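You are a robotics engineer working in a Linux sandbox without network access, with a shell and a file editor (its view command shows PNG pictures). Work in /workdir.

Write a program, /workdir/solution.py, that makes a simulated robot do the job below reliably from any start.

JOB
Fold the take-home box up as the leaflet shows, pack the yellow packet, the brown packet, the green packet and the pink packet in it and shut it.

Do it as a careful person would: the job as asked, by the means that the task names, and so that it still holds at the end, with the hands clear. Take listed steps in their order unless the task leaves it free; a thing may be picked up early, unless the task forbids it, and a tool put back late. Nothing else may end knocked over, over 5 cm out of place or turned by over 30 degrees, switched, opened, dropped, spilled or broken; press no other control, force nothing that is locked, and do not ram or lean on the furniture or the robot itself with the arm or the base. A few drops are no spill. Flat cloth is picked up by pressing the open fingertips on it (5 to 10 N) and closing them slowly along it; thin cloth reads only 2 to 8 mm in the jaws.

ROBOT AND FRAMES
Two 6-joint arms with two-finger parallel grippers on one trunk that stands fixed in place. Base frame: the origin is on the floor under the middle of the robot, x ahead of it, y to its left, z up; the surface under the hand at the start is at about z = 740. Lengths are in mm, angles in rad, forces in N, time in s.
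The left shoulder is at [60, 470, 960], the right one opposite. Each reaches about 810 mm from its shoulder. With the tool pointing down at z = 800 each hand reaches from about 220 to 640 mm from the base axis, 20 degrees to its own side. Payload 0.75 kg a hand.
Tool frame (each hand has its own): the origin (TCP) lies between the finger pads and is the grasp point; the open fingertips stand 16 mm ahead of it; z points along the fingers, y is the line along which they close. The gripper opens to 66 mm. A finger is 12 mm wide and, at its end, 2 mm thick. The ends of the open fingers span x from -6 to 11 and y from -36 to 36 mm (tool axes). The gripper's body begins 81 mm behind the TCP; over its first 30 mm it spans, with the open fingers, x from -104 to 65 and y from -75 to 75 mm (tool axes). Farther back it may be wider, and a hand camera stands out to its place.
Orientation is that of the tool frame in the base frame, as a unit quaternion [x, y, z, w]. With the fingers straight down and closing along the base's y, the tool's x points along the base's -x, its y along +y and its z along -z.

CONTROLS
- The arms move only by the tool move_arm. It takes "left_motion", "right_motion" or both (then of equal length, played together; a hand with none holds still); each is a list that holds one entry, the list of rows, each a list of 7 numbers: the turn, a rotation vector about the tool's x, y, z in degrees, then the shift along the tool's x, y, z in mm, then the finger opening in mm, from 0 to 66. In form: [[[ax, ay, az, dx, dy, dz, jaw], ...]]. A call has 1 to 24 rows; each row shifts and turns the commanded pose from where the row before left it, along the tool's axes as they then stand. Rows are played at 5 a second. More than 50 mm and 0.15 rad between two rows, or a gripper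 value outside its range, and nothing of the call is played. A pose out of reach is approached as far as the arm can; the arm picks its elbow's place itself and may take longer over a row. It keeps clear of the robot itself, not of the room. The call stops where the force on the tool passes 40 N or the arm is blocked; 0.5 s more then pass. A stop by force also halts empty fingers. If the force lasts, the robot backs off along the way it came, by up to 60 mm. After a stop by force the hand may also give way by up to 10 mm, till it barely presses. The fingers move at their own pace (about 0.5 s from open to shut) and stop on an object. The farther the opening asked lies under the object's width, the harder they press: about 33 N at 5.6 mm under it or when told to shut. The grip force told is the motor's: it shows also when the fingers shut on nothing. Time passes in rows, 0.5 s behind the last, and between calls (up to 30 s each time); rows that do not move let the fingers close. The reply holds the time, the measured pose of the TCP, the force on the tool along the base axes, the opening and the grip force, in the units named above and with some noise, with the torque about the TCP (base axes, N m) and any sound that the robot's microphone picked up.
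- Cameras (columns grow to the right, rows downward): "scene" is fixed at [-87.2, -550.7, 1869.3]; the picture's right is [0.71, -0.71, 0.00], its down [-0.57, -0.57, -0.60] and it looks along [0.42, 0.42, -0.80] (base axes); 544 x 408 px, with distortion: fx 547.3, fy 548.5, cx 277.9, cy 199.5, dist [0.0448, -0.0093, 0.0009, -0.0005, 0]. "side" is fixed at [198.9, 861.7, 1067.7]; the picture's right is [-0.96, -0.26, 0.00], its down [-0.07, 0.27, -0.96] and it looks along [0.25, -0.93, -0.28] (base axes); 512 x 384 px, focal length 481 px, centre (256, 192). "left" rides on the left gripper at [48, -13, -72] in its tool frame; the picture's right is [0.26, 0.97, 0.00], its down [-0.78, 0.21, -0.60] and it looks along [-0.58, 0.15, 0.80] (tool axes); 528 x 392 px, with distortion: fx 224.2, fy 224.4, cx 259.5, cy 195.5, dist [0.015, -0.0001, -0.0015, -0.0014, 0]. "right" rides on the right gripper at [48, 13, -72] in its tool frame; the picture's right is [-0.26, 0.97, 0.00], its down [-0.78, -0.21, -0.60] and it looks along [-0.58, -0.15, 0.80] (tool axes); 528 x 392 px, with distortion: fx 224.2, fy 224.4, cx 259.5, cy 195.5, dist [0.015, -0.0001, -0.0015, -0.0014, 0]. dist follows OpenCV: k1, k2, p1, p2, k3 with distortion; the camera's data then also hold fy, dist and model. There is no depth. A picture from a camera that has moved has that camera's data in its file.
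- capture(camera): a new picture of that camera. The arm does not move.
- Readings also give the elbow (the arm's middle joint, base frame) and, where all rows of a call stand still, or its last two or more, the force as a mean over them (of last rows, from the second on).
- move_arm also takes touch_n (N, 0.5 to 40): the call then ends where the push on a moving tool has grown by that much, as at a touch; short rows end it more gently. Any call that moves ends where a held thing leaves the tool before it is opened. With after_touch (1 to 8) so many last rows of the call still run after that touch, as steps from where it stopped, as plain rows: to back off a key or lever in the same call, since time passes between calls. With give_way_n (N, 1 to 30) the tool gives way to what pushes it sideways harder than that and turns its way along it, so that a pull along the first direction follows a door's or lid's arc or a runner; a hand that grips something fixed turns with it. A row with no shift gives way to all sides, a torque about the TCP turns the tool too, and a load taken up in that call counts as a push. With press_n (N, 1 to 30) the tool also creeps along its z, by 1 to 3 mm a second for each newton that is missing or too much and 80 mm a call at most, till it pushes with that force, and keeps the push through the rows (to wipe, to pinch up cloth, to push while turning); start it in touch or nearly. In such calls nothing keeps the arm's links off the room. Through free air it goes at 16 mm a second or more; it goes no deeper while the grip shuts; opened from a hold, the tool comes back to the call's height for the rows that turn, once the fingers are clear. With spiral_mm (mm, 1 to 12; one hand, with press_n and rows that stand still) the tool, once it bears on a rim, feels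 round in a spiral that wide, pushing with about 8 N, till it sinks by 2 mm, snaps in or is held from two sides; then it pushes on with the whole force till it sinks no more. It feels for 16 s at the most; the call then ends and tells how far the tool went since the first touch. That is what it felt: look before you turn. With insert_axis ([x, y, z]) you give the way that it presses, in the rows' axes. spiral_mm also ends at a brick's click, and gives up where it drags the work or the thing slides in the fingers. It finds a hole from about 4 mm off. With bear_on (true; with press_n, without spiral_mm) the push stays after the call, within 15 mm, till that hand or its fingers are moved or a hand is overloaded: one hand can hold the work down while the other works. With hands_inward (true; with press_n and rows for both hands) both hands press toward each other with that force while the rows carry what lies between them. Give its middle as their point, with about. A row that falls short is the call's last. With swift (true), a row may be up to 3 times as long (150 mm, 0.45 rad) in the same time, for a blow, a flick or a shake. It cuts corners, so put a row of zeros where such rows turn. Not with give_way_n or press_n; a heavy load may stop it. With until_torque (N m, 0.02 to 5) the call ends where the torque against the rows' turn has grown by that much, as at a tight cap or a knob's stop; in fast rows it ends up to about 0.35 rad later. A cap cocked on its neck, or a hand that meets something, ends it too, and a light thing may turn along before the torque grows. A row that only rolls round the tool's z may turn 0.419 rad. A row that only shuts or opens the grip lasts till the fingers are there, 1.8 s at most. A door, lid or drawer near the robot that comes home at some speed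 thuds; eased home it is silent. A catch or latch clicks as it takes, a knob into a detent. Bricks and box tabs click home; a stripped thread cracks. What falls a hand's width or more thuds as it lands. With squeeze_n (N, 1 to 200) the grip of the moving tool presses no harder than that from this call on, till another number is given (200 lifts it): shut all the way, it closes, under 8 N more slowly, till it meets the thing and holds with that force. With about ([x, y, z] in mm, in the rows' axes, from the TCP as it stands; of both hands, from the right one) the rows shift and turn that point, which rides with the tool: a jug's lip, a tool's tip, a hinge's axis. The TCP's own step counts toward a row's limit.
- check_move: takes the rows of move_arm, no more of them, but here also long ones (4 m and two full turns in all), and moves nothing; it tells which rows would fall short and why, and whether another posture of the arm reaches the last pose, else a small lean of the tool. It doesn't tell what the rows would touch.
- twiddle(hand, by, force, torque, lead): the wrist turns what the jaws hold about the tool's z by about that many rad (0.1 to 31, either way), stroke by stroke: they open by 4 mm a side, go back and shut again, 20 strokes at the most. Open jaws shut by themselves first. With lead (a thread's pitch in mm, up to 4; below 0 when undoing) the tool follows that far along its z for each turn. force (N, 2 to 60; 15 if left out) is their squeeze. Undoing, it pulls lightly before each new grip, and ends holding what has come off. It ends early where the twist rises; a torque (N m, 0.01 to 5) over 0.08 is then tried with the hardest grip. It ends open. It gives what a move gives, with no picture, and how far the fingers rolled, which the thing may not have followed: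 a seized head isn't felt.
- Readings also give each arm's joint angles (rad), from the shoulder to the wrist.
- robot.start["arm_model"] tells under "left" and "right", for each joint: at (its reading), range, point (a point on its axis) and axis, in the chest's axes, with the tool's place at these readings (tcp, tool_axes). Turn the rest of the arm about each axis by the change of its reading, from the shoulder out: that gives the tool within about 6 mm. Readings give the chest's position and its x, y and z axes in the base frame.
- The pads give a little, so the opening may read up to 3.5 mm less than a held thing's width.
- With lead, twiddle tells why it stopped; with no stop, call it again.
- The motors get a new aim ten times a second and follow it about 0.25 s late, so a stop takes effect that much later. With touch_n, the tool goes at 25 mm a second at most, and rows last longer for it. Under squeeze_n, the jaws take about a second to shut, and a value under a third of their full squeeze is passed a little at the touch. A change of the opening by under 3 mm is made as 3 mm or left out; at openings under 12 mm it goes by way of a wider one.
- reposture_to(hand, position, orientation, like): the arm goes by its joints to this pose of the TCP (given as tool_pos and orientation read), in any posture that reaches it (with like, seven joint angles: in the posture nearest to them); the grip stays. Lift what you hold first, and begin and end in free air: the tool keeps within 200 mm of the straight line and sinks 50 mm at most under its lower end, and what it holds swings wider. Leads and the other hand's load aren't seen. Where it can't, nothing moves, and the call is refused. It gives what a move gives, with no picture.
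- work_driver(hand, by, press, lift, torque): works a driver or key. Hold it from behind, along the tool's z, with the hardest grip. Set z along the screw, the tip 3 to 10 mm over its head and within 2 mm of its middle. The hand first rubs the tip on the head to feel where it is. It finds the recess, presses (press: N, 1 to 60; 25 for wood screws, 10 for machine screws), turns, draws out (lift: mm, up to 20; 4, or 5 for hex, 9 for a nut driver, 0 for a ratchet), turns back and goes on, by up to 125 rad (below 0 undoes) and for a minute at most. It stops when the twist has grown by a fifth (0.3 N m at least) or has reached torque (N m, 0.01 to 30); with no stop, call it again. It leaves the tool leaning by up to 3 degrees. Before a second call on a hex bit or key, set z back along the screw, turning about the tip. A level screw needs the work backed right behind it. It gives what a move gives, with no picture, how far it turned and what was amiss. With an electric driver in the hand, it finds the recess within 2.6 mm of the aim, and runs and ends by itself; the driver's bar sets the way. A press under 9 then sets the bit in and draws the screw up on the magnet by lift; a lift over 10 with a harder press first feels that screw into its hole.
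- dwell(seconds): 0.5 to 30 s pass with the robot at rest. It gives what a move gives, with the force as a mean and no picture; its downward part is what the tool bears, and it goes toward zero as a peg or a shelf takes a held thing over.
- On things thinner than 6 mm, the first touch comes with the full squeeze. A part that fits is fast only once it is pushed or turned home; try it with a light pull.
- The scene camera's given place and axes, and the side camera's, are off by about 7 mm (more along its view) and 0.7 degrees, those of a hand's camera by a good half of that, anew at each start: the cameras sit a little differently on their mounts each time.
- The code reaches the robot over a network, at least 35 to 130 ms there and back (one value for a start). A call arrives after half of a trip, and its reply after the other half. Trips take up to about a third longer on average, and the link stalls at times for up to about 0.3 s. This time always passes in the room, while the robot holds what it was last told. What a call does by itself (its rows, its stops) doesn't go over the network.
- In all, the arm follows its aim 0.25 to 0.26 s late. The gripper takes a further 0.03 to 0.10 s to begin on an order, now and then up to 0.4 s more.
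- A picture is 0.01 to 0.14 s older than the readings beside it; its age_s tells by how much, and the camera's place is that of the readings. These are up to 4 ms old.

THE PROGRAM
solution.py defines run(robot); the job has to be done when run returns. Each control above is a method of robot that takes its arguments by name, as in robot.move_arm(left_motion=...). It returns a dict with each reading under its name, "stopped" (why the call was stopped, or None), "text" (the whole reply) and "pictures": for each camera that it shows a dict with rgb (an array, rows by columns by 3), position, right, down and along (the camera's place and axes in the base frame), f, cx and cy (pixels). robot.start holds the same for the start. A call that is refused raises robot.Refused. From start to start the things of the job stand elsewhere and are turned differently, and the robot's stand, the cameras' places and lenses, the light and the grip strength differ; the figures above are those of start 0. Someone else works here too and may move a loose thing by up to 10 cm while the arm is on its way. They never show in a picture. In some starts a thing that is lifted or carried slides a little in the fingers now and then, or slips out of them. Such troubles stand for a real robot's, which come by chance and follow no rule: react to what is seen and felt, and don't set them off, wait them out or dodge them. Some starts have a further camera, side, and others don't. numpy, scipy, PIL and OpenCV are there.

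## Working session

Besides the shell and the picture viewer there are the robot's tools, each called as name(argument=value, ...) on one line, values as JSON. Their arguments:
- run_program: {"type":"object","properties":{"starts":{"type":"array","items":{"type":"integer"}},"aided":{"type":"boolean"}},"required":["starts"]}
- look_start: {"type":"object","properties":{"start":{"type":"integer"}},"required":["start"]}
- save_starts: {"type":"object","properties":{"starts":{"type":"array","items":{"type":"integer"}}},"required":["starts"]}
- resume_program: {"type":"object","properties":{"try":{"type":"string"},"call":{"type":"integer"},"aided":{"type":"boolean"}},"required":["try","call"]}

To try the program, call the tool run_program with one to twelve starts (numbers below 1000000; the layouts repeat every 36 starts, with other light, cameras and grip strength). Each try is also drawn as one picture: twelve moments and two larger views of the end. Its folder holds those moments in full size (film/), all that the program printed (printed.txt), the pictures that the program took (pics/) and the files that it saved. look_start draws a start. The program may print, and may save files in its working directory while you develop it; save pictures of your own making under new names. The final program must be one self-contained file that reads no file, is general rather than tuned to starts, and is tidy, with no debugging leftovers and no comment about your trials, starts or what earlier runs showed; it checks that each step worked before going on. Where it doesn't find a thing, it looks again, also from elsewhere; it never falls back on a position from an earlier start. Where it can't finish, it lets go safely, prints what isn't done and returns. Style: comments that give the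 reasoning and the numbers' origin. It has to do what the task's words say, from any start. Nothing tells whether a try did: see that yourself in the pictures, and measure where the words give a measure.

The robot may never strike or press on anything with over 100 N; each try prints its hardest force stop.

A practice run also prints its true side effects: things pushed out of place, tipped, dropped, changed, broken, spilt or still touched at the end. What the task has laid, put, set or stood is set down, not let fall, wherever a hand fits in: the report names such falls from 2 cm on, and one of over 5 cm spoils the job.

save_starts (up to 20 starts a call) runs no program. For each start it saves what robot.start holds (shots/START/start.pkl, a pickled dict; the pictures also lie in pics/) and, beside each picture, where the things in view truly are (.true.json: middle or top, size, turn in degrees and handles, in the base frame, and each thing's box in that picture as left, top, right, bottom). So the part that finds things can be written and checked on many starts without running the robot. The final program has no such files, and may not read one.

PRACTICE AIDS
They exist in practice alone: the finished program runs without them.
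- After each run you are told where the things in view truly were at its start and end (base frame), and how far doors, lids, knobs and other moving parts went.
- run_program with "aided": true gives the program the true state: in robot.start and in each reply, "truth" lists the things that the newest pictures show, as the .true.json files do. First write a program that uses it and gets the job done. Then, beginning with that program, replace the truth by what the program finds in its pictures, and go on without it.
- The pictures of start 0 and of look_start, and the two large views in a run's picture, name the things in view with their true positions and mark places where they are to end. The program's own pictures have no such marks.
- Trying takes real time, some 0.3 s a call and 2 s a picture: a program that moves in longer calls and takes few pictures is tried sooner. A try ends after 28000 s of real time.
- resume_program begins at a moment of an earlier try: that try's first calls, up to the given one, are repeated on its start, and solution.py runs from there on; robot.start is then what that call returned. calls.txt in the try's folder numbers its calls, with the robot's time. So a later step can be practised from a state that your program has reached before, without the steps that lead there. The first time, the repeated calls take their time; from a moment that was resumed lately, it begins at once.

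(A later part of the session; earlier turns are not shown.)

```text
truly, parts that move: take-home box front wall turns from 90 (shut) to 0 (open) degrees: -0 at the start, -0.1 to 90.7 on the way, 89.3 at the end; take-home box wall top turns from 90 (shut) to 0 (open) degrees: 0 at the start, 0 to 98.1 on the way, 89.5 at the end; take-home box inner wall turns from 90 (shut) to 0 (open) degrees: 0 at the start, 0 to 110.1 on the way, 89.6 at the end; take-home box right front ear turns from 90 (shut) to 0 (open) degrees: -0 at the start, -78.3 to 147.8 on the way, 89.5 at the end; take-home box right side turns from 90 (shut) to 0 (open) degrees: -0 at the start, -0 to 160.7 on the way, 90.2 at the end; take-home box left front ear turns from 90 (shut) to 0 (open) degrees: -0 at the start, -65.6 to 149.7 on the way, 89.5 at the end; take-home box left side turns from 90 (shut) to 0 (open) degrees: -0 at the start, -0 to 156.8 on the way, 89.8 at the end; take-home box back wall turns from 90 (shut) to 0 (open) degrees: -0.1 at the start, -0.7 to 13.1 on the way, 0.1 at the end
too many
STOPPED by hook
calls 414 t793 steps 28 last: stand the back wall up | T[387 -75 14] ns=90 nfe=90 nbe=86 fs=90 ffe=90 fbe=85 fw=89 wt=90 iw=90 l=6

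start 156: the program ran to its end; ended at 1033 s after 599 calls; force stops 0; side effects: none; picture: runs/094_start156/film.png
truly, at the start (base frame, mm): take-home box middle [405.0, 101.0, 742.0], turned -4.0 degrees; packet middle [300.0, -185.0, 752.0], turned -100.0 degrees; take-home box inside top [405.0, 103.0, 743.0], turned -4.0 degrees; packet middle [456.0, -198.0, 752.0], turned 90.0 degrees; packet middle [550.0, -82.0, 752.0], turned 70.0 degrees; packet middle [643.0, -242.0, 752.0], turned -49.0 degrees; take-home box left side middle [292.0, 108.0, 742.0], turned to -0.0 degrees (shut 90.0, open 0.0); take-home box left back ear middle [299.0, 216.0, 742.0], turned to 0.0 degrees (shut 90.0, open 0.0); take-home box back wall middle [412.0, 209.0, 742.0], turned to -0.1 degrees (shut 90.0, open 0.0); take-home box left front ear middle [285.0, -2.0, 742.0], turned to -0.0 degrees (shut 90.0, open 0.0); take-home box front wall middle [398.0, -7.0, 742.0], turned to -0.0 degrees (shut 90.0, open 0.0); take-home box wall top middle [397.0, -32.0, 742.0], turned to 0.0 degrees (shut 90.0, open 0.0); take-home box right side middle [518.0, 94.0, 742.0], turned to -0.0 degrees (shut 90.0, open 0.0); take-home box inner wall middle [395.0, -56.0, 742.0], turned to 0.0 degrees (shut 90.0, open 0.0); take-home box left lid wing middle [315.0, 321.0, 741.0], turned to 0.0 degrees (shut 90.0, open 0.0); take-home box lid middle [418.0, 312.0, 741.0], turned to 0.1 degrees (shut 90.0, open 0.0)
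truly, at the end (base frame, mm): take-home box middle [383.0, -85.0, 741.0], turned -1.0 degrees; packet middle [441.0, -77.0, 755.0], turned -92.0 degrees; take-home box inside top [383.0, -84.0, 743.0], turned -1.0 degrees; packet middle [405.0, -82.0, 755.0], turned 89.0 degrees; packet middle [366.0, -82.0, 755.0], turned 89.0 degrees; packet middle [328.0, -71.0, 755.0], turned -93.0 degrees; take-home box wall top middle [382.0, -169.0, 785.0], turned to 86.2 degrees (shut 90.0, open 0.0); take-home box front wall middle [382.0, -172.0, 763.0], turned to 89.3 degrees (shut 90.0, open 0.0); take-home box inner wall middle [382.0, -165.0, 764.0], turned to 92.8 degrees (shut 90.0, open 0.0); take-home box right front ear middle [447.0, -169.0, 763.0], turned to 89.5 degrees (shut 90.0, open 0.0); take-home box lid flap middle [383.0, -160.0, 761.0], turned to 84.5 degrees (shut 90.0, open 0.0); take-home box left front ear middle [318.0, -168.0, 763.0], turned to 89.5 degrees (shut 90.0, open 0.0); take-home box lid middle [383.0, -78.0, 781.0], turned to 95.1 degrees (shut 90.0, open 0.0); take-home box right side middle [475.0, -86.0, 763.0], turned to 89.8 degrees (shut 90.0, open 0.0); take-home box right lid wing middle [469.0, -81.0, 765.0], turned to 93.1 degrees (shut 90.0, open 0.0); take-home box left side middle [292.0, -84.0, 763.0], turned to 89.6 degrees (shut 90.0, open 0.0)
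truly, parts that move: take-home box left side turns from 90 (shut) to 0 (open) degrees: -0 at the start, -0 to 158.8 on the way, 89.6 at the end; take-home box left back ear turns from 90 (shut) to 0 (open) degrees: 0 at the start, -72.1 to 150.7 on the way, 89.3 at the end; take-home box back wall turns from 90 (shut) to 0 (open) degrees: -0.1 at the start, -1.1 to 90.6 on the way, 87.2 at the end; take-home box left front ear turns from 90 (shut) to 0 (open) degrees: -0 at the start, -72.1 to 149.1 on the way, 89.5 at the end; take-home box front wall turns from 90 (shut) to 0 (open) degrees: -0 at the start, -0.1 to 90.7 on the way, 89.3 at the end; take-home box wall top turns from 90 (shut) to 0 (open) degrees: 0 at the start, 0 to 98 on the way, 86.2 at the end; take-home box right side turns from 90 (shut) to 0 (open) degrees: -0 at the start, -0 to 160.8 on the way, 89.8 at the end; take-home box inner wall turns from 90 (shut) to 0 (open) degrees: 0 at the start, 0 to 109.1 on the way, 92.8 at the end
The box is folded, packed and shut.
calls 599 t1033 steps 43 last: None | T[383 -85 -1] ns=90 nfe=90 nbe=89 fs=90 ffe=90 fbe=89 fw=89 wt=86 iw=93 bw=87 l=95 nwg=93 fwg=93 fl=84
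```

```bash
cd /workdir && cat dev/hook.py; python3 lg.py 094_start155 | grep -v PACKET | tail -60 | cut -c1-260
```

```text
# ================================================================== DEV HOOK (never shipped)
import pickle, glob, time, os, traceback
from scipy.spatial import cKDTree
np.set_printoptions(suppress=True, linewidth=220, precision=1)
exec(open('/workdir/dev/geo.py').read())
CFG = dict(OVERRIDE=False, STOP=None, RUN=None, MOVES=True)
exec(CFGTEXT)
TRUE = {'left side':'near side','right side':'far side','left front ear':'near front ear','right front ear':'far front ear','left back ear':'near back ear','right back ear':'far back ear','front wall':'front wall','wall top':'wall top','inner wall':'inner wall','back wall':'back wall','lid':'lid','left lid wing':'near wing','right lid wing':'far wing','lid flap':'flap'}
def short(n): return ''.join(w[0] for w in n.split()) + ('g' if 'wing' in n else 'l' if n == 'flap' else '')
_LOG = open('log.txt', 'w')
def log(*a): print(*a, file=_LOG, flush=True)
def fmt(v, d=0): return '[' + ' '.join(f'{x:.{d}f}' for x in np.ravel(v)) + ']'
class Spy:
    def __init__(s, robot):
        s.r = robot; s.n = 0; s.start = robot.start; s.Refused = robot.Refused; s.t = robot.start.get('clock', 0)
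        s.parts = {}; s.fresh = {}; s.packets = []; s.job = None; s.last = None; s.tbox = None
    def take(s, r):
        s.t = r.get('clock', s.t); s.last = r
        for x in r.get('truth') or []:
            n = x['name'].replace('take-home box', '').strip()
            if n in TRUE: s.parts[TRUE[n]] = x; s.fresh[TRUE[n]] = s.n
            if n == '': s.tbox = x
            if n == 'packet':
                s.packets = [p for p in s.packets if p[0] >= s.n - 3 and norm(np.subtract(p[1]['centre'], x['centre'])) > 6] + [(s.n, x)]
        m = [l[:200] for l in r.get('text', '').split('\n') if any(w in l for w in ('sound', 'click', 'thud', 'heard', 'reach', 'stopped in')) and not l.startswith('clock')]
        if m or r.get('stopped'): log('     !!', s.n, r.get('stopped'), m[:2])
        return r
    def truebox(s, age=3):
        if not s.tbox: return None
        P = {k: v for k, v in s.parts.items() if s.fresh[k] >= s.n - age}
        ys = [heading(np.subtract(P['far ' + k]['pivot'], P['near ' + k]['pivot'])) for k in ('side', 'wing') if 'far ' + k in P and 'near ' + k in P]
        b = Box(*s.tbox['centre'][:2], np.mean(ys) if ys else s.tbox['yaw'])
        for k, v in s.parts.items(): b[k] = v['now']
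        if 'lid' in P and 'back wall' not in P:
            x = b.local(np.array(P['lid']['pivot'])); b['back wall'] = heading([x[1] - 86.5, x[2] - 1.5]); P['back wall'] = 0
        b.fresh = list(P); b.tilt = s.tbox['tilt']
        if b.tilt and abs(b.tilt) < 20 and b['back wall'] < 15 and b['front wall'] > 80: b['base'] = b.tilt; b['back wall'] -= b.tilt; b.fresh.append('base')
        return b
    def line(s, age=0):
        b = s.truebox(age)
        if b is None: return ''
        return 'T%s%s ' % (fmt(b.pose), '/%d' % b.tilt if b.tilt else '') + ' '.join(f'{short(k)}={b[k]:.0f}' for k in NAMES if k in b.fresh and abs(b[k]) >= 1)
    def __getattr__(s, name):
        f = getattr(s.r, name)
        def call(**kw):
            s.n += 1
            r = s.take(f(**kw))
            if name == 'capture': r['pictures'][kw['camera']]['call'] = s.n
            return r
        return call
def held(job):
    P = [p[1] for p in SPY.packets if p[0] == SPY.n]
    if not getattr(job, 'carrying', None) or not P: return ''
    tip, axes = getattr(job, "picker", job.right).pose(); t = min(P, key=lambda p: norm(p['centre'] - tip))
    h = Place(0, 0, heading(axes[:, 1]) - 90).axes
    return 'P%s/%d/%d' % (fmt(h.T @ (t['centre'] - tip)), t['tilt'], wrap(t['yaw'] - heading(axes[:, 1]) - 90, 180))
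_note = Rig.note
def note(self, reply):
    _note(self, reply)
    if CFG['MOVES'] and self.box is not None:
        import sys
        f = sys._getframe(1); names = []
        while f and len(names) < 1:
            if f.f_code.co_name not in ('play', 'go', 'fly', 'wait', 'rise', 'note', 'play_', 'send', 'grip', 'slide', 'lead', '<lambda>'): names.append(f'{f.f_code.co_name}:{f.f_lineno}')
            f = f.f_back
        s = self.robot
        log(f'   {s.n:3d} {s.t:4.0f} {names[0]:20s}', *[f"{a.name[0].upper()}{fmt(self.tip(a))}d{fmt(self.box.axes.T @ (a.pose()[0] - a.aim.tip))}F{fmt(self.box.axes.T @ reply[a.name + '_force'])}w{a.width:.0f}" for a in (self.left, self.right) if self.tip(a)[2] < 200], s.line(), held(self))
Rig.note = note
FREE = []
_learn = Arm.learn
def learn(self):
    FREE.append(dict(n=SPY.n, t=SPY.t, arm=self.name, wanted=self.wanted.copy(), joints=self.joints.copy(), sense=self.sense.copy(), lag=self.lag.copy(), friction=self.friction(self.wanted), command=self.command, tip=self.aim.tip, push=self.aim.push, err=self.pose()[0] - self.aim.tip))
    pickle.dump(FREE, open('free.pkl', 'wb'))
    _learn(self)
Arm.learn = learn
_play = Rig.play
def play_(self, paths, **kw):
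    g = (99,)
    for i in range(max(len(p) for p in paths.values())):
        H = [handpts(a, *(paths[a][min(i, len(paths[a]) - 1)][:3] if a in paths else (*a.pose(), a.width))) for a in (self.left, self.right)] if i % 2 == 0 else None
        if H and np.linalg.norm(H[0]['rail'][0] - H[1]['rail'][0]) < 300: g = min(g, gap(*H) + (i,))
    if g[0] < 10: log('     GAP', self.robot.n + 1, g)
    for a, p in paths.items():
        miss = a.solve(p[-1], a.posture(p[-1])[0])[1]
        if miss > 2: log('     MISS', self.robot.n + 1, a.name, round(miss), fmt(p[-1].tip))
    return _play(self, paths, **kw)
Rig.play = play_
_cview = Cameras.view
def cview(self, camera, picture):
    v = _cview(self, camera, picture); v.call = picture.get('call', 0); return v
Cameras.view = cview
def vrec(v): return dict(camera=v.camera, call=v.call, position=v.position, axes=v.axes, white=v.white, told=v.told)
_look = Rig.look
def look_(self, *a, **kw):
    s = self.robot; prior, doubts = copy.deepcopy(self.box), dict(self.doubts); t0 = time.process_time(); err = None
    try: out = _look(self, *a, **kw)
    except Trouble as e: err = e
    b = s.truebox()
    msg = ' '.join(f'{short(k)}={self.box[k]:.0f}' + (('' if abs(self.box[k] - b[k]) < 2.5 else f'({b[k]:.0f})' + ('*' if abs(self.box[k] - b[k]) > 7 else '')) if b and k in b.fresh else '?' * bool(b)) for k in NAMES if abs(self.box[k]) >= 1 or b and abs(b[k]) >= 2)
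    log(f'  LOOK {s.n} q={getattr(self, "quality", 0):.2f} cpu{time.process_time() - t0:.1f}', fmt(self.box.pose, 1), 'err' + fmt(self.box.pose - b.pose, 1) if b else '', msg, err or '')
    pickle.dump(dict(prior=(prior.pose, prior.angles), doubts=doubts, views=[vrec(v) for v in self.views], got=(self.box.pose, self.box.angles), truth=b and (b.pose, b.angles, b.fresh),
                     hands=[(a.pose(), a.width) for a in (self.left, self.right)], packed=list(getattr(self, 'packed', [])), packets=dict(getattr(self, 'packets', {}))), open(f'look_{s.n:03d}.pkl', 'wb'))
    if CFG['OVERRIDE'] and b:
        if err or norm((self.box.pose - b.pose)[:2]) > 12: self.box.pose = b.pose
        for k in b.fresh: self.box[k] = b[k] if abs(b[k]) > 1 else 0
        self.doubts = {}
    elif err: raise err
    else: return out
Rig.look = look_
def plain(x):
    if isinstance(x, (Arm, Cameras, Box, View)): return {'__c': type(x).__name__, **{k: plain(v) for k, v in x.__dict__.items() if k not in ('tone', 'clear', 'arms')}}
    if isinstance(x, tuple) and hasattr(x, '_fields'): return {'__t': type(x).__name__, 'v': [plain(v) for v in x]}
    if type(x) in (list, tuple): return type(x)(plain(v) for v in x)
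    if type(x) is dict: return {k: plain(v) for k, v in x.items()}
    return x
def unplain(x):
    if type(x) is dict and '__c' in x:
        o = object.__new__(globals()[x['__c']]); o.__dict__.update({k: unplain(v) for k, v in x.items() if k != '__c'}); return o
    if type(x) is dict and '__t' in x: return globals()[x['__t']](*[unplain(v) for v in x['v']])
    if type(x) in (list, tuple): return type(x)(unplain(v) for v in x)
    if type(x) is dict: return {k: unplain(v) for k, v in x.items()}
    return x
def save(job):
    s = job.robot
    pickle.dump(dict(job=plain({k: v for k, v in job.__dict__.items() if k not in ('robot', 'views')}), spy={k: v for k, v in s.__dict__.items() if k not in ('r', 'start', 'Refused', 'job', 'last')}, start0=s.start0), open(f'job_{s.n:03d}.pkl', 'wb'))
_next = Job.next_step
def next_(self):
    step = _next(self); s = self.robot
    log(f'STEP call {s.n} t{s.t:.0f}', step and step[0], '|', s.line(3))
    s.steps.append(step and step[0])
    save(self)
    if step and CFG['STOP'] and any(w in step[0] for w in CFG['STOP'].split('|')) and len(s.steps) > s.first: raise SystemExit
    if step and 'look into' not in step[0] and sum(x == step[0] for x in s.steps[s.first - 1:]) > CFG.get('MAX', 5): print('too many'); raise SystemExit
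    return step
Job.next_step = next_
_survey = Bench.survey
def survey_(self):
    _survey(self); s = self.robot; b = s.truebox(9)
    log('  SURVEY', fmt(self.box.pose, 1), b and fmt(self.box.pose - b.pose, 1), 'table', fmt(self.table), 'leaflet', fmt(self.leaflet), {k: fmt(v) for k, v in self.packets.items()}, 'sightings', len(self.cameras.sightings))
Bench.survey = survey_
_fp = find_packet
def find_packet(colour, views, *a, **kw):
    r = _fp(colour, views, *a, **kw); P = [p[1] for p in SPY.packets]
    t = min(P, key=lambda p: norm(np.subtract(p['centre'][:2], r[0][:2]))) if P else None
    pickle.dump(dict(views=[vrec(v) for v in views], a=plain(a), kw=plain(kw), got=r, truth=t), open(f'pk_{SPY.n:03d}_{colour}.pkl', 'wb'))
    log('  PACKET', SPY.n, colour, fmt(r[0]), '%.2f' % r[1], t and 'err%s z%.0f tilt%d' % (fmt([*(r[0][:2] - t['centre'][:2]), wrap(r[0][2] - t['yaw'], 180)]), t['centre'][2] - TABLE, t['tilt']))
    return r
_sd = Bench.let_go
def sd(self):
    log('  SLIP', SPY.n, *[fmt(x, 2) for x in getattr(self, 'slip', ())], self.grasp); _sd(self)
Bench.let_go = sd
_print = print
def print(*a, **kw):
    if 'file' not in kw: _print('>>', *a, file=_LOG, flush=True)
    _print(*a, **kw)
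_Job, _run = Job, run
def run(robot):
    global SPY, Job
    SPY = s = Spy(robot); s.steps = []; s.first = 1
    if CFG['RUN']:
        files = sorted(glob.glob(f"/workdir/runs/{CFG['RUN']}/job_{CFG['CALL']:03d}.pkl"))
        d = pickle.load(open(files[0], 'rb')); s.__dict__.update(d['spy']); s.start = d['start0']; s.first = len(s.steps); s.steps.pop()
        job = _Job(s); job.__dict__.update(unplain(d['job'])); job.cameras.arms = {'left': job.left, 'right': job.right}
        job.stood_up = CFG.get('STOOD', job.stood_up); job.tries.clear(); job.picker = getattr(job, job.picker.name)
        Job = lambda robot: job
        if CFG.get('PRE'): globals()['job'] = job
    else: s.start0 = {k: v for k, v in robot.start.items() if k not in ('pictures', 'truth')}
    try:
        if CFG.get('PRE'): exec(open('/workdir/dev/' + CFG['PRE'] + '.py').read(), globals())
        _run(s)
    except SystemExit: print('STOPPED by hook')
    except Exception: print(traceback.format_exc())
    print(f'calls {s.n} t{s.t:.0f} steps {len(s.steps)} last: {s.steps[-1]} |', s.line(10**6))
     !! 328 None ['left hand out of reach, approached as far as the arm can: row 1 (row 1: joint 6 at its end (1 is at the shoulde
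     !! 334 None ['left hand out of reach, approached as far as the arm can: row 17 (row 17: joint 6 at its end (1 is at the shoul
  LOOK 337 q=0.73 [386.2 -70.8 0.9] err[-0.8 4.2 0.2] bw=5(0) l=0?
STEP call 337 t599 stand the back wall up 
     !! 339 None ['left hand out of reach, approached as far as the arm can: row 15 (row 15: joint 4, 6 at its end (1 is at the sh
     !! 340 None ['left hand out of reach, approached as far as the arm can: row 1 (row 1: joint 4, 6 at its end (1 is at the shou
     !! 341 None ['left hand out of reach, approached as far as the arm can: row 3 (row 3: joint 4, 6 at its end (1 is at the shou
     !! 342 None ["left hand out of reach, approached as far as the arm can: row 16 (row 16: the arm would meet the robot's body; 
     !! 344 None ['left hand out of reach, approached as far as the arm can: row 19 (row 19: joint 4, 6 at its end (1 is at the sh
     !! 347 None ['left hand out of reach, approached as far as the arm can: row 2 (row 2: joint 4, 6 at its end (1 is at the shou
  LOOK 349 q=0.78 [386.0 -71.6 0.7] err[-1.0 3.4 0.1] l=4?
STEP call 349 t629 stand the back wall up 
     !! 351 None ['left hand out of reach, approached as far as the arm can: row 21 (row 21: joint 4, 6 at its end (1 is at the sh
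     !! 352 None ['left hand out of reach, approached as far as the arm can: row 1 (row 1: joint 4, 6 at its end (1 is at the shou
     !! 353 None ['left hand out of reach, approached as far as the arm can: row 1 (row 1: joint 4, 6 at its end (1 is at the shou
     !! 354 None ['left hand out of reach, approached as far as the arm can: row 3 (row 3: joint 4, 6 at its end (1 is at the shou
     !! 355 None ['left hand out of reach, approached as far as the arm can: row 1 (row 1: joint 4, 6 at its end (1 is at the shou
     !! 357 None ['left hand out of reach, approached as far as the arm can: row 5 (row 5: joint 4, 6 at its end (1 is at the shou
     !! 360 None ['left hand out of reach, approached as far as the arm can: row 2 (row 2: joint 4, 6 at its end (1 is at the shou
  LOOK 362 q=0.74 [386.3 -72.5 0.8] err[-0.7 2.5 0.1] l=0?
STEP call 362 t657 stand the back wall up 
     !! 364 None ['left hand out of reach, approached as far as the arm can: row 21 (row 21: joint 4, 6 at its end (1 is at the sh
     !! 365 None ['left hand out of reach, approached as far as the arm can: row 1 (row 1: joint 4, 6 at its end (1 is at the shou
     !! 366 None ['left hand out of reach, approached as far as the arm can: row 1 (row 1: joint 4, 6 at its end (1 is at the shou
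     !! 367 None ['left hand out of reach, approached as far as the arm can: row 3 (row 3: joint 4, 6 at its end (1 is at the shou
     !! 368 None ["left hand out of reach, approached as far as the arm can: row 16 (row 16: the arm would meet the robot's body; 
     !! 370 None ['left hand out of reach, approached as far as the arm can: row 19 (row 19: joint 4, 6 at its end (1 is at the sh
     !! 373 None ['left hand out of reach, approached as far as the arm can: row 2 (row 2: joint 4, 6 at its end (1 is at the shou
  LOOK 375 q=0.78 [385.8 -71.6 0.7] err[-1.2 3.4 0.3] l=4?
STEP call 375 t692 stand the back wall up 
     !! 377 None ['left hand out of reach, approached as far as the arm can: row 21 (row 21: joint 4, 6 at its end (1 is at the sh
     !! 378 None ['left hand out of reach, approached as far as the arm can: row 1 (row 1: joint 4, 6 at its end (1 is at the shou
     !! 379 None ['left hand out of reach, approached as far as the arm can: row 1 (row 1: joint 4, 6 at its end (1 is at the shou
     !! 380 None ['left hand out of reach, approached as far as the arm can: row 3 (row 3: joint 4, 6 at its end (1 is at the shou
     !! 381 None ["left hand out of reach, approached as far as the arm can: row 15 (row 15: the arm would meet the robot's body; 
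     !! 383 None ['left hand out of reach, approached as far as the arm can: row 19 (row 19: joint 4, 6 at its end (1 is at the sh
     !! 386 None ['left hand out of reach, approached as far as the arm can: row 2 (row 2: joint 4, 6 at its end (1 is at the shou
  LOOK 388 q=0.78 [385.8 -71.7 0.6] err[-1.2 4.3 0.3] bw=1
STEP call 388 t726 stand the back wall up 
     !! 390 None ['left hand out of reach, approached as far as the arm can: row 21 (row 21: joint 4, 6 at its end (1 is at the sh
     !! 391 None ['left hand out of reach, approached as far as the arm can: row 1 (row 1: joint 4, 6 at its end (1 is at the shou
     !! 392 None ['left hand out of reach, approached as far as the arm can: row 1 (row 1: joint 4, 6 at its end (1 is at the shou
     !! 393 None ['left hand out of reach, approached as far as the arm can: row 3 (row 3: joint 4, 6 at its end (1 is at the shou
     !! 394 None ["left hand out of reach, approached as far as the arm can: row 15 (row 15: the arm would meet the robot's body; 
     !! 396 None ['left hand out of reach, approached as far as the arm can: row 19 (row 19: joint 4, 6 at its end (1 is at the sh
     !! 399 None ['left hand out of reach, approached as far as the arm can: row 2 (row 2: joint 4, 6 at its end (1 is at the shou
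  LOOK 401 q=0.77 [385.7 -71.5 0.7] err[-1.3 3.5 0.0] 
STEP call 401 t760 stand the back wall up 
     !! 403 None ['left hand out of reach, approached as far as the arm can: row 21 (row 21: joint 4, 6 at its end (1 is at the sh
     !! 404 None ['left hand out of reach, approached as far as the arm can: row 1 (row 1: joint 4, 6 at its end (1 is at the shou
     !! 405 None ['left hand out of reach, approached as far as the arm can: row 1 (row 1: joint 4, 6 at its end (1 is at the shou
     !! 406 None ['left hand out of reach, approached as far as the arm can: row 3 (row 3: joint 4, 6 at its end (1 is at the shou
     !! 407 None ["left hand out of reach, approached as far as the arm can: row 15 (row 15: the arm would meet the robot's body; 
     !! 409 None ['left hand out of reach, approached as far as the arm can: row 19 (row 19: joint 4, 6 at its end (1 is at the sh
     !! 412 None ['left hand out of reach, approached as far as the arm can: row 2 (row 2: joint 4, 6 at its end (1 is at the shou
  LOOK 414 q=0.78 [385.8 -71.5 0.7] err[-1.2 3.5 0.1] 
STEP call 414 t793 stand the back wall up 
>> too many
>> STOPPED by hook
>> calls 414 t793 steps 28 last: stand the back wall up | T[387 -75 14] ns=90 nfe=90 nbe=86 fs=90 ffe=90 fbe=85 fw=89 wt=90 iw=90 l=6
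```

```bash
cd /workdir && python3 lg.py 094_start147 | grep -v PACKET | awk '/stand the back wall/{f=1} f' | cut -c1-250 | head -120
```

```text
STEP call 316 t560 stand the back wall up 
  LOOK 322 q=0.70 [390.2 -75.5 -0.1] err[4.2 5.5 0.8] wt=84(92)* iw=95(87)*
  LOOK 336 q=0.77 [390.8 -76.4 -0.5] err[4.8 5.6 0.7] wt=84(92)* iw=95(87)*
STEP call 336 t594 stand the back wall up 
     !! 337 None ['left hand out of reach, approached as far as the arm can: row 19 (row 19: joint 6 at its end (1 is at the shoul
     !! 339 None ['left hand out of reach, approached as far as the arm can: row 1 (row 1: joint 6 at its end (1 is at the shoulde
     !! 340 None ['left hand out of reach, approached as far as the arm can: row 1 (row 1: joint 6 at its end (1 is at the shoulde
     !! 346 None ['left hand out of reach, approached as far as the arm can: row 17 (row 17: joint 6 at its end (1 is at the shoul
  LOOK 349 q=0.77 [389.6 -71.9 -0.4] err[3.6 10.1 0.9] wt=84(92)* iw=95(87)* bw=5(0)
STEP call 349 t625 stand the back wall up 
     !! 350 None ['left hand out of reach, approached as far as the arm can: row 24 (row 24: joint 6 at its end (1 is at the shoul
     !! 351 None ['left hand out of reach, approached as far as the arm can: row 1 (row 1: joint 6 at its end (1 is at the shoulde
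     !! 352 None ['left hand out of reach, approached as far as the arm can: row 1 (row 1: joint 6 at its end (1 is at the shoulde
     !! 353 None ['left hand out of reach, approached as far as the arm can: row 1 (row 1: joint 6 at its end (1 is at the shoulde
  LOOK 361 q=0.83 [390.5 -75.7 -0.5] err[4.5 6.3 0.8] wt=84(92)* iw=95(87)*
STEP call 361 t657 stand the back wall up 
     !! 362 None ['left hand out of reach, approached as far as the arm can: row 22 (row 22: joint 6 at its end (1 is at the shoul
     !! 363 None ['left hand out of reach, approached as far as the arm can: row 1 (row 1: joint 6 at its end (1 is at the shoulde
     !! 364 None ['left hand out of reach, approached as far as the arm can: row 1 (row 1: joint 6 at its end (1 is at the shoulde
     !! 365 None ['left hand out of reach, approached as far as the arm can: row 1 (row 1: joint 6 at its end (1 is at the shoulde
     !! 371 None ['left hand out of reach, approached as far as the arm can: row 17 (row 17: joint 6 at its end (1 is at the shoul
  LOOK 374 q=0.78 [389.3 -73.0 -0.5] err[3.3 9.0 0.8] wt=84(92)* iw=95(87)*
STEP call 374 t693 stand the back wall up 
     !! 375 None ["left hand out of reach, approached as far as the arm can: row 24 (row 24: the arm can't take that pose from thi
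     !! 376 None ['left hand out of reach, approached as far as the arm can: row 1 (row 1: joint 6 at its end (1 is at the shoulde
     !! 381 stopped in row 3 (right hand): the force on the tool passed its limit at 46 N (the readings are from after the stop); 
>> Trouble when trying to stand the back wall up: stopped in row 3 (right hand): the force on the tool passed its limit at 46 N (the readings are from after the stop); the commanded pose is now the measured one
  LOOK 391 q=0.56 [329.7 -150.5 -23.1] err[5.7 5.5 0.4] wt=84(91)* iw=95(88)* bw=47(40)
STEP call 391 t733 slide the tray into reach 
  LOOK 401 q=0.59 [385.9 -72.3 0.0] err[4.9 6.7 0.6] 
STEP call 401 t770 stand the back wall up 
  LOOK 408 q=0.43 [385.2 -68.3 -0.7] err[4.2 10.7 -0.1] fl=0(-9)*
  LOOK 418 q=0.60 [387.1 -76.8 0.1] err[6.1 3.2 0.4] bw=41 l=5? fl=0(-9)*
STEP call 418 t807 lay the lid back 
  LOOK 428 q=0.88 [387.1 -74.0 0.4] err[6.1 6.0 1.0] bw=4
STEP call 428 t836 fold the far wing up 
  LOOK 434 q=0.79 [386.6 -75.2 0.2] err[5.6 4.8 0.5] b=6
     GAP 449 (0.6, 'f+', 'cam', 4)
  LOOK 452 q=0.72 [386.7 -78.7 0.2] err[5.7 5.3 0.9] 
STEP call 452 t881 fold the far wing up 
     GAP 468 (0.7, 'f+', 'cam', 4)
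  LOOK 471 q=0.74 [387.3 -79.3 0.3] err[6.3 5.7 0.6] 
STEP call 471 t914 fold the far wing up 
     GAP 487 (0.3, 'f+', 'cam', 4)
  LOOK 490 q=0.75 [388.9 -79.4 0.2] err[5.9 5.6 0.9] 
STEP call 490 t948 fold the far wing up 
     GAP 493 (9.4, 'f+', 'cam', 18)
     GAP 506 (0.2, 'f+', 'cam', 2)
  LOOK 509 q=0.71 [389.2 -79.4 0.1] err[5.2 4.6 0.6] fwg=4(0)
STEP call 509 t981 fold the far wing up 
     GAP 512 (9.6, 'f+', 'cam', 18)
     GAP 525 (0.5, 'f+', 'cam', 0)
  LOOK 528 q=0.73 [390.0 -79.3 0.2] err[6.0 5.7 0.9] 
STEP call 528 t1014 fold the far wing up 
     GAP 544 (0.5, 'f+', 'cam', 2)
  LOOK 547 q=0.71 [389.9 -79.7 0.1] err[5.9 5.3 0.8] 
STEP call 547 t1048 fold the far wing up 
     GAP 563 (0.4, 'f+', 'cam', 4)
  LOOK 566 q=0.74 [390.7 -79.6 0.2] err[5.7 5.4 0.8] 
STEP call 566 t1082 fold the far wing up 
     GAP 582 (0.4, 'f+', 'cam', 4)
  LOOK 585 q=0.74 [390.9 -79.6 0.2] err[5.9 5.4 0.9] 
STEP call 585 t1114 fold the far wing up 
>> too many
>> STOPPED by hook
>> calls 585 t1114 steps 37 last: fold the far wing up | T[385 -85 -1]/5 b=5 ns=90 nfe=90 nbe=85 fs=90 ffe=90 fbe=85 fw=89 wt=90 iw=89 bw=-2 l=2
```

```bash
cd /workdir && cat src/3_arm.py src/7_rig.py
```

```text
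# ------------------------------------------------------------------------------------ the arms
# The robot's readings are some mm and degrees off, and its joints are soft and stick. So each
# arm has a model that is calibrated from pictures, and its commands are led on by what the
# joints will lag. A wanted push is made by commanding as far beyond as the joints give under it.

JOINTS = [0, 1, 3, 4, 5, 6]         # the third of the seven readings belongs to no real joint
OPEN = 66.0
TIP = vec(3.5, 0, 16)               # middle of the fingertips in the tool frame, found by touch
TIP_HALF = 5.0                      # half the width of a fingertip
STIFFNESS = vec(145, 300, 296, 54, 90, 10)      # N m / rad, from pressing on the table
# Calibration: offsets of the six joints, shift and turn of the camera on its mount, shift and
# turn of the arm's foot. The spreads follow the errors that the robot's description gives.
ARM_SPREAD = np.repeat([0.02, 0.05, 3.0, 0.007, 2.0, 0.003], 3)

# Where the fingertips are to be, how the tool is turned, the opening and the push on the work.
Aim = namedtuple('Aim', 'tip axes jaw push', defaults=(None, None, NONE))


class Arm:
    def __init__(self, name, start):
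        model, chest = start['arm_model'][name], vec(*start['chest position'])
        self.name = name
        self.zero = np.array(model['at'])[JOINTS]
        self.axis = np.array([unit(model['axis'][j]) for j in JOINTS])
        self.pivot = np.array(model['point'])[JOINTS] + chest
        self.limits = np.array(model['range'])[JOINTS] + [0.03, -0.03]
        self.limits[2, 0] = 0.45    # a straighter elbow gains no reach, and may bend the wrong way
        self.home = model['tcp'] + chest, squared(model['tool_axes'])
        self.calibration = np.zeros(18)
        self.lag = np.zeros(6)      # learnt on top of the friction model
        self.jaw = OPEN
        self.holding = False        # keeps the senses, so that friction doesn't eat the push
        self.adrift = False         # the robot has cut the command short, by an unknown amount
        self.read(start)
        self.halt()

    def read(self, reply):
        def get(key):
            return reply[f'{self.name}_{key}']
        self.joints = np.array(get('joint angles'))[JOINTS]
        self.told = vec(*get('tool_pos')), Rotation.from_quat(get('orientation')).as_matrix()
        self.width = get('grip_width')
        self.adrift |= f'{self.name} hand out of reach' in reply.get('text', '')

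    def halt(self):
        """At the start and after a stop, the robot's command is where the arm stands."""
        self.command, self.adrift = self.told, False
        self.lifting = False        # takes the shoulder's friction as spent downwards
        if not self.holding or norm(self.pose()[0] - self.aim.tip) > 10:
            self.wanted = self.joints
            self.aim = Aim(*self.pose(), self.jaw)
            self.sense = np.zeros(6)        # the way in which each joint last moved
            self.holding = False

    def chain(self, joints):
        """The TCP and tool axes as the robot reckons them, with the joints' axes and pivots."""
        turned, shift, axes, pivots = np.eye(3), NONE, [], []
        for axis, pivot, angle in zip(self.axis, self.pivot, joints - self.zero):
            axes.append(turned @ axis)
            pivots.append(turned @ pivot + shift)
            turned = turned @ rot(axis * angle)
            shift = pivots[-1] - turned @ pivot
        return turned @ self.home[0] + shift, turned @ self.home[1], np.array(axes), np.array(pivots)

    def pose(self, joints=None, calibration=None):
        """Where the fingertips truly are and how the tool is turned."""
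        c = self.calibration if calibration is None else calibration
        tcp, axes = self.chain((self.joints if joints is None else joints) + c[:6])[:2]
        foot = rot(c[15:])
        return foot @ (tcp + axes @ TIP - self.pivot[0]) + self.pivot[0] + c[12:15], foot @ axes

    def solve(self, aim, joints):
        """The joint angles for an aim, near the given ones, and by how many mm they miss it."""
        c = self.calibration
        foot = rot(c[15:])
        axes = foot.T @ aim.axes
        tcp = foot.T @ (aim.tip - self.pivot[0] - c[12:15]) + self.pivot[0] - axes @ TIP
        for _ in range(30):
            here, turned, spin, pivots = self.chain(joints + c[:6])
            error = np.r_[tcp - here, 200 * logrot(axes @ turned.T)]    # 200 mm: the hand's length
            if norm(error) < 0.03:
                break
            slope = np.vstack([np.cross(spin, here - pivots).T, 200 * spin.T])
            damping = np.eye(6) * (4 + 0.05 * error @ error)
            step = np.linalg.solve(slope.T @ slope + damping, slope.T @ error)
            # At full stretch the other joints must do without the shoulder or the elbow.
            slope[:, 1] *= joints[1] < self.limits[1, 1] or step[1] < 0
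            slope[:, 2] *= joints[2] > self.limits[2, 0] or step[2] > 0
            step = np.linalg.solve(slope.T @ slope + damping, slope.T @ error)
            joints, before = np.clip(joints + step, *self.limits.T), joints
            if norm(joints - before) < 2e-5:
                break
        return joints, norm(error)

    def posture(self, aim):
        """As solve, but from afar: elbow up, forearm unrolled and wrist bent down."""
        swing = np.radians(heading(aim.tip - self.pivot[0]) - heading(self.home[0] - self.pivot[0]))
        seed = vec(self.zero[0] + self.axis[0, 2] * swing, 0.7, 1.3, 0, 0.9, 0)
        axes = self.chain(seed)[1]
        seed[5] = np.radians(heading(axes.T @ aim.axes[:, 0])) * np.sign(self.axis[5] @ self.home[1][:, 2])
        return self.solve(aim, np.clip(seed, *self.limits.T))

    def line(self, start, end, step):
        """Aims along the straight way, at most `step` mm and 0.11 rad apart."""
        spin = logrot(start.axes.T @ end.axes)
        count = int(max(norm(end.tip - start.tip) / step, norm(spin) / 0.11)) + 1
        return [Aim(start.tip + (end.tip - start.tip) * t, start.axes @ rot(spin * t),
                    start.jaw + (end.jaw - start.jaw) * t, start.push + (end.push - start.push) * t)
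                for t in np.arange(1, count + 1) / count]

    def swing(self, end):
        """Aims along the straight way, with the tool turned as the joints take it most simply."""
        start, first, last = self.aim, self.wanted, self.posture(end)[0]
        turned = [self.chain(first + (last - first) * t)[1] for t in np.linspace(0, 1, 9)]
        spin = 8 * max(norm(logrot(a.T @ b)) for a, b in zip(turned, turned[1:]))
        count = int(max(norm(end.tip - start.tip) / 44, spin / 0.135, max(abs(last - first)) / 0.16)) + 1
        # Stopped short, a stretched arm rings for a second, by degrees that no reading shows.
        way = np.cumsum(np.convolve(np.ones(count), [1, 2, 2, 1]))
        return [Aim(start.tip + (end.tip - start.tip) * t, self.pose(first + (last - first) * t)[1],
                    start.jaw + (end.jaw - start.jaw) * t) for t in way[:-1] / way[-1]] + [end]

    def friction(self, joints):
        """The middle and half the width of the band in which each joint sticks (rad), measured by
        moving it to and fro. The shoulder's band grows with the weight that it holds out."""
        tcp, _, _, pivots = self.chain(joints)
        out = [norm((point - pivots[0])[:2]) / 1000 for point in (pivots[2], pivots[4], tcp)]
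        load = 0.8 * out[0] + out[1] + 0.4 * out[2]
        return (vec(0, 14.7 - 27.5 * load, -4, 0, 3.4, 0) / 1000 + self.lag,
                vec(2.9, 7.8 + 14.5 * load, 6.4, 4.7, 3.5, 3.5) / 1000)

    def give(self, joints, push):
        tcp, axes, spin, pivots = self.chain(joints)
        return np.cross(spin, tcp + axes @ TIP - pivots) @ push / 1000 / STIFFNESS

    def rows(self, path):
        """For each aim of the path, the rows of move_arm that lead to it."""
        rows, joints = [], self.joints
        last = joints + self.give(joints, self.aim.push)
        for aim in path:
            joints = self.solve(aim, joints)[0]
            loaded = joints + self.give(joints, aim.push)
            if not self.holding:
                change = loaded - last
                self.sense = np.where(abs(change) > 1e-5, np.clip(change / 0.001, -1, 1), self.sense)
            if self.lifting:
                self.sense[1] = 1
            middle, half = self.friction(loaded)
            (tcp, axes), last = self.command, loaded
            self.command = self.chain(loaded + middle + half * self.sense)[:2]
            shift, spin = self.command[0] - tcp, logrot(axes.T @ self.command[1])
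            count = int(max(norm(shift) / 49, norm(spin) / 0.147)) + 1      # a row's limits
            rows.append([[*np.degrees(spin / count), *(shift / count @ axes @ rot(spin * k / count)),
                          np.clip(aim.jaw, 0, OPEN)] for k in range(count)])
            self.aim, self.jaw, self.wanted = aim, aim.jaw, joints
        return rows

    def learn(self):
        """After a move in free air, what the joints still lack is lag that the model missed;
        unless the command was cut short, which then shows by where they are."""
        if self.adrift:
            middle, half = self.friction(self.joints)
            self.command, self.adrift = self.chain(self.joints + middle + half * self.sense)[:2], False
        else:
            self.lag += 0.8 * np.clip(self.wanted - self.joints, -0.02, 0.02) * (abs(self.sense) > 0.99)


def leaning(lean, towards):
    """Tool axes: fingers down, the hand leant over to a heading, camera on top, jaws level."""
    return turn(UP, towards) @ turn(V, lean) @ np.diag([-1.0, 1, -1])


def across(lean, outward=10):
    """Tool axes: jaws closing along v and the fingers pointing that far to +v and to +u."""
    return turn(U, lean) @ turn(V, -outward) @ np.diag([-1.0, 1, -1])


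def finger(axes, side, jaw, corner=False):
    """From the middle of the fingertips to the one on the given side, or to its lower corner."""
    low = -TIP_HALF * np.sign(axes[2, 0]) * (corner and abs(axes[2, 0]) > 0.03)
    return axes @ vec(low, np.sign(axes[:, 1] @ side) * jaw / 2, 0)


# ------------------------------------------------------------------------ moving and looking

ROOM = Place(0, 0, 0)
CAMERA = vec(44.5, 0, -88)          # a hand's camera, from the middle of the fingertips
FREE_SIGHT = unit([-0.28, 0, 1])    # the middle of the part of its picture that the fingers leave


def viewing(axes, x, y, distance):
    """The aim from which a hand's camera sees a point of the table clear of its open fingers."""
    return Aim(vec(x, y, 0) - axes @ (FREE_SIGHT * distance + CAMERA), axes, OPEN)


class Rig:
    """Both arms and the cameras. Aims are in the box's frame unless another one is given."""

    def __init__(self, robot):
        self.robot = robot
        self.left, self.right = Arm('left', robot.start), Arm('right', robot.start)
        self.cameras = Cameras({'left': self.left, 'right': self.right})
        self.box = None
        self.views = []
        self.clicks = 0
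        self.holds = {}
        self.doubts = {}

    def note(self, reply):
        self.left.read(reply)
        self.right.read(reply)
        self.clicks += sum(line.count('click') for line in reply['text'].splitlines() if 'heard' in line)

    def send(self, rows, **options):
        reply = self.robot.move_arm(**options, **{f'{arm.name}_motion': [np.array(own, float).tolist()]
                                                  for arm, own in rows.items()})
        self.note(reply)
        if reply['stopped']:
            self.left.halt()
            self.right.halt()
            raise Trouble(reply['stopped'])

    def play(self, paths, still=1, learn=False, **options):
        """Lead each arm along its path of aims (in the room), both in step."""
        groups = {arm: arm.rows(path) for arm, path in paths.items()}
        rows = {arm: [] for arm in paths}
        for k in range(max(map(len, groups.values())) + still):
            due = {arm: group[k] if k < len(group) else [] for arm, group in groups.items()}
            for arm, new in due.items():
                rows[arm] += new
                pause = [0] * 6 + rows[arm][-1][6:]
                rows[arm] += [pause] * (max(1, *map(len, due.values())) - len(new))
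        for first in range(0, len(rows[arm]), 24):
            self.send({arm: own[first:first + 24] for arm, own in rows.items()}, **options)
        if learn:
            for arm in paths:
                arm.learn()

    def grip(self, arm, jaw, still=2, **options):
        """Open or shut the jaws, and leave the arm's command as it is."""
        arm.jaw = min(jaw, OPEN)
        arm.aim = arm.aim._replace(jaw=arm.jaw)
        self.send({arm: [[0] * 6 + [arm.jaw]] * (1 + still)}, **options)

    def to_room(self, aim, last, frame=None):
        """An aim in the room's terms; what it leaves open stays as in the last one."""
        frame = frame or self.box
        return Aim(frame.world(aim.tip), last.axes if aim.axes is None else frame.axes @ aim.axes,
                   last.jaw if aim.jaw is None else aim.jaw, frame.axes @ aim.push)

    def path(self, arm, *aims, step=40.0, frame=None):
        path = [arm.aim]
        for aim in aims:
            aim = aim if isinstance(aim, Aim) else Aim(aim)
            path += arm.line(path[-1], self.to_room(aim, path[-1], frame), step)
        return path[1:]

    def go(self, arm, *aims, step=40.0, frame=None, **options):
        """Move in straight lines through aims or mere points, by at most `step` mm a row."""
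        self.play({arm: self.path(arm, *aims, step=step, frame=frame)}, **options)

    def fly(self, aims, frame=None):
        """Bring hands to their aims through free air, turning them as suits the joints."""
        self.play({arm: arm.swing(self.to_room(aim, arm.aim, frame)) for arm, aim in aims.items()},
                  learn=True)

    def slide(self, arm, *aims, step=40.0, **options):
        """As go, with the fingers sliding on what they hold. The robot takes that for a slip and
        stops both arms, so both are told their aims again."""
        paths = {arm: self.path(arm, *aims, step=step)}
        for _ in range(3):
            try:
                return self.play(paths, **options)
            except Trouble as trouble:
                if 'left the tool' not in str(trouble):
                    raise
                paths = {each: paths.get(each, [each.aim])[-1:] for each in (self.left, self.right)}

    def wait(self, seconds):
        self.note(self.robot.dwell(seconds=seconds))

    def tip(self, arm):
        return self.box.local(arm.pose()[0])

    def raised(self, arm, height):
        """The path straight up to a height above the table, without any push."""
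        here = arm.aim._replace(push=NONE)
        top = here._replace(tip=vec(*here.tip[:2], max(here.tip[2], TABLE + height)))
        return [here] + arm.line(here, top, 30)

    def rise(self, arm, height):
        arm.holding = False
        self.holds.pop(arm.name, None)
        if arm.aim.tip[2] < TABLE + height - 1:
            self.play({arm: self.raised(arm, height)}, still=0)

    def hold(self, arm, u, v, axes, force, jaw=0.0):
        """Pin the card to the table with the fingertips' lower corner. True if the hold is new."""
        spot = vec(u, v, CARD) - finger(axes, V, 0, corner=True)
        if arm.holding and self.holds.get(arm.name) == (u, v) and norm(self.tip(arm) - spot) < 12:
            self.press(arm, force)
            return False
        self.rise(arm, 25 if norm(self.tip(arm) - spot) < 60 else 90)
        self.fly({arm: Aim(spot + UP * np.clip(self.tip(arm)[2], 25, 90), axes, jaw)})
        self.go(arm, spot + UP * 12, step=25, learn=True)
        self.go(arm, spot, Aim(spot, push=-UP * force), step=6)
        arm.holding = True
        self.holds[arm.name] = u, v
        return True

    def press(self, arm, force):
        if abs(arm.aim.push[2] + force) > 1:
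            self.play({arm: [arm.aim._replace(push=-UP * force)]})

    def braced(self, arm, sideways, steps=1):
        """A path on which a hand that holds the box leans against the other hand's push."""
        end = vec(*(self.box.axes @ sideways)[:2], arm.aim.push[2])
        return [arm.aim._replace(push=arm.aim.push + (end - arm.aim.push) * (k + 1) / steps)
                for k in range(steps)]

    def capture(self, *cameras):
        pictures = [self.robot.capture(camera=camera)['pictures'][camera] for camera in cameras]
        return [self.cameras.view(*each) for each in zip(cameras, pictures)]

    def expect(self, name, angle, low, high):
        """Note that a crease is being moved: where it should end, and where it may."""
        self.box[name] = angle
        self.doubts[name] = low, high

    def look(self):
        """Update the box from new pictures."""
        self.views = self.capture(*(arm.name for arm in (self.left, self.right) if not arm.holding), 'scene')
        fits = []
        # If the box isn't near its last place, it has been moved: search for it in each view.
        for searched in [None] + self.views:
            box, views = copy.deepcopy(self.box), [copy.copy(view) for view in self.views]
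            if searched:
                search_place(box, searched, 117, 24)
            quality, doubts = track(box, views, self.doubts)
            fits.append((quality - 0.05 * bool(searched), doubts, box))
            if quality > 0.55:
                break
        self.quality, doubts, box = max(fits, key=lambda fit: fit[0])
        if self.quality < 0.33:
            raise Trouble("the box doesn't show clearly")
        moved = norm((box.pose - self.box.pose) * [1, 1, 2])
        self.box, self.doubts = box, doubts
        if moved > 20 and (self.left.holding or self.right.holding):
            raise Trouble('the box is not where it was to be held')
```

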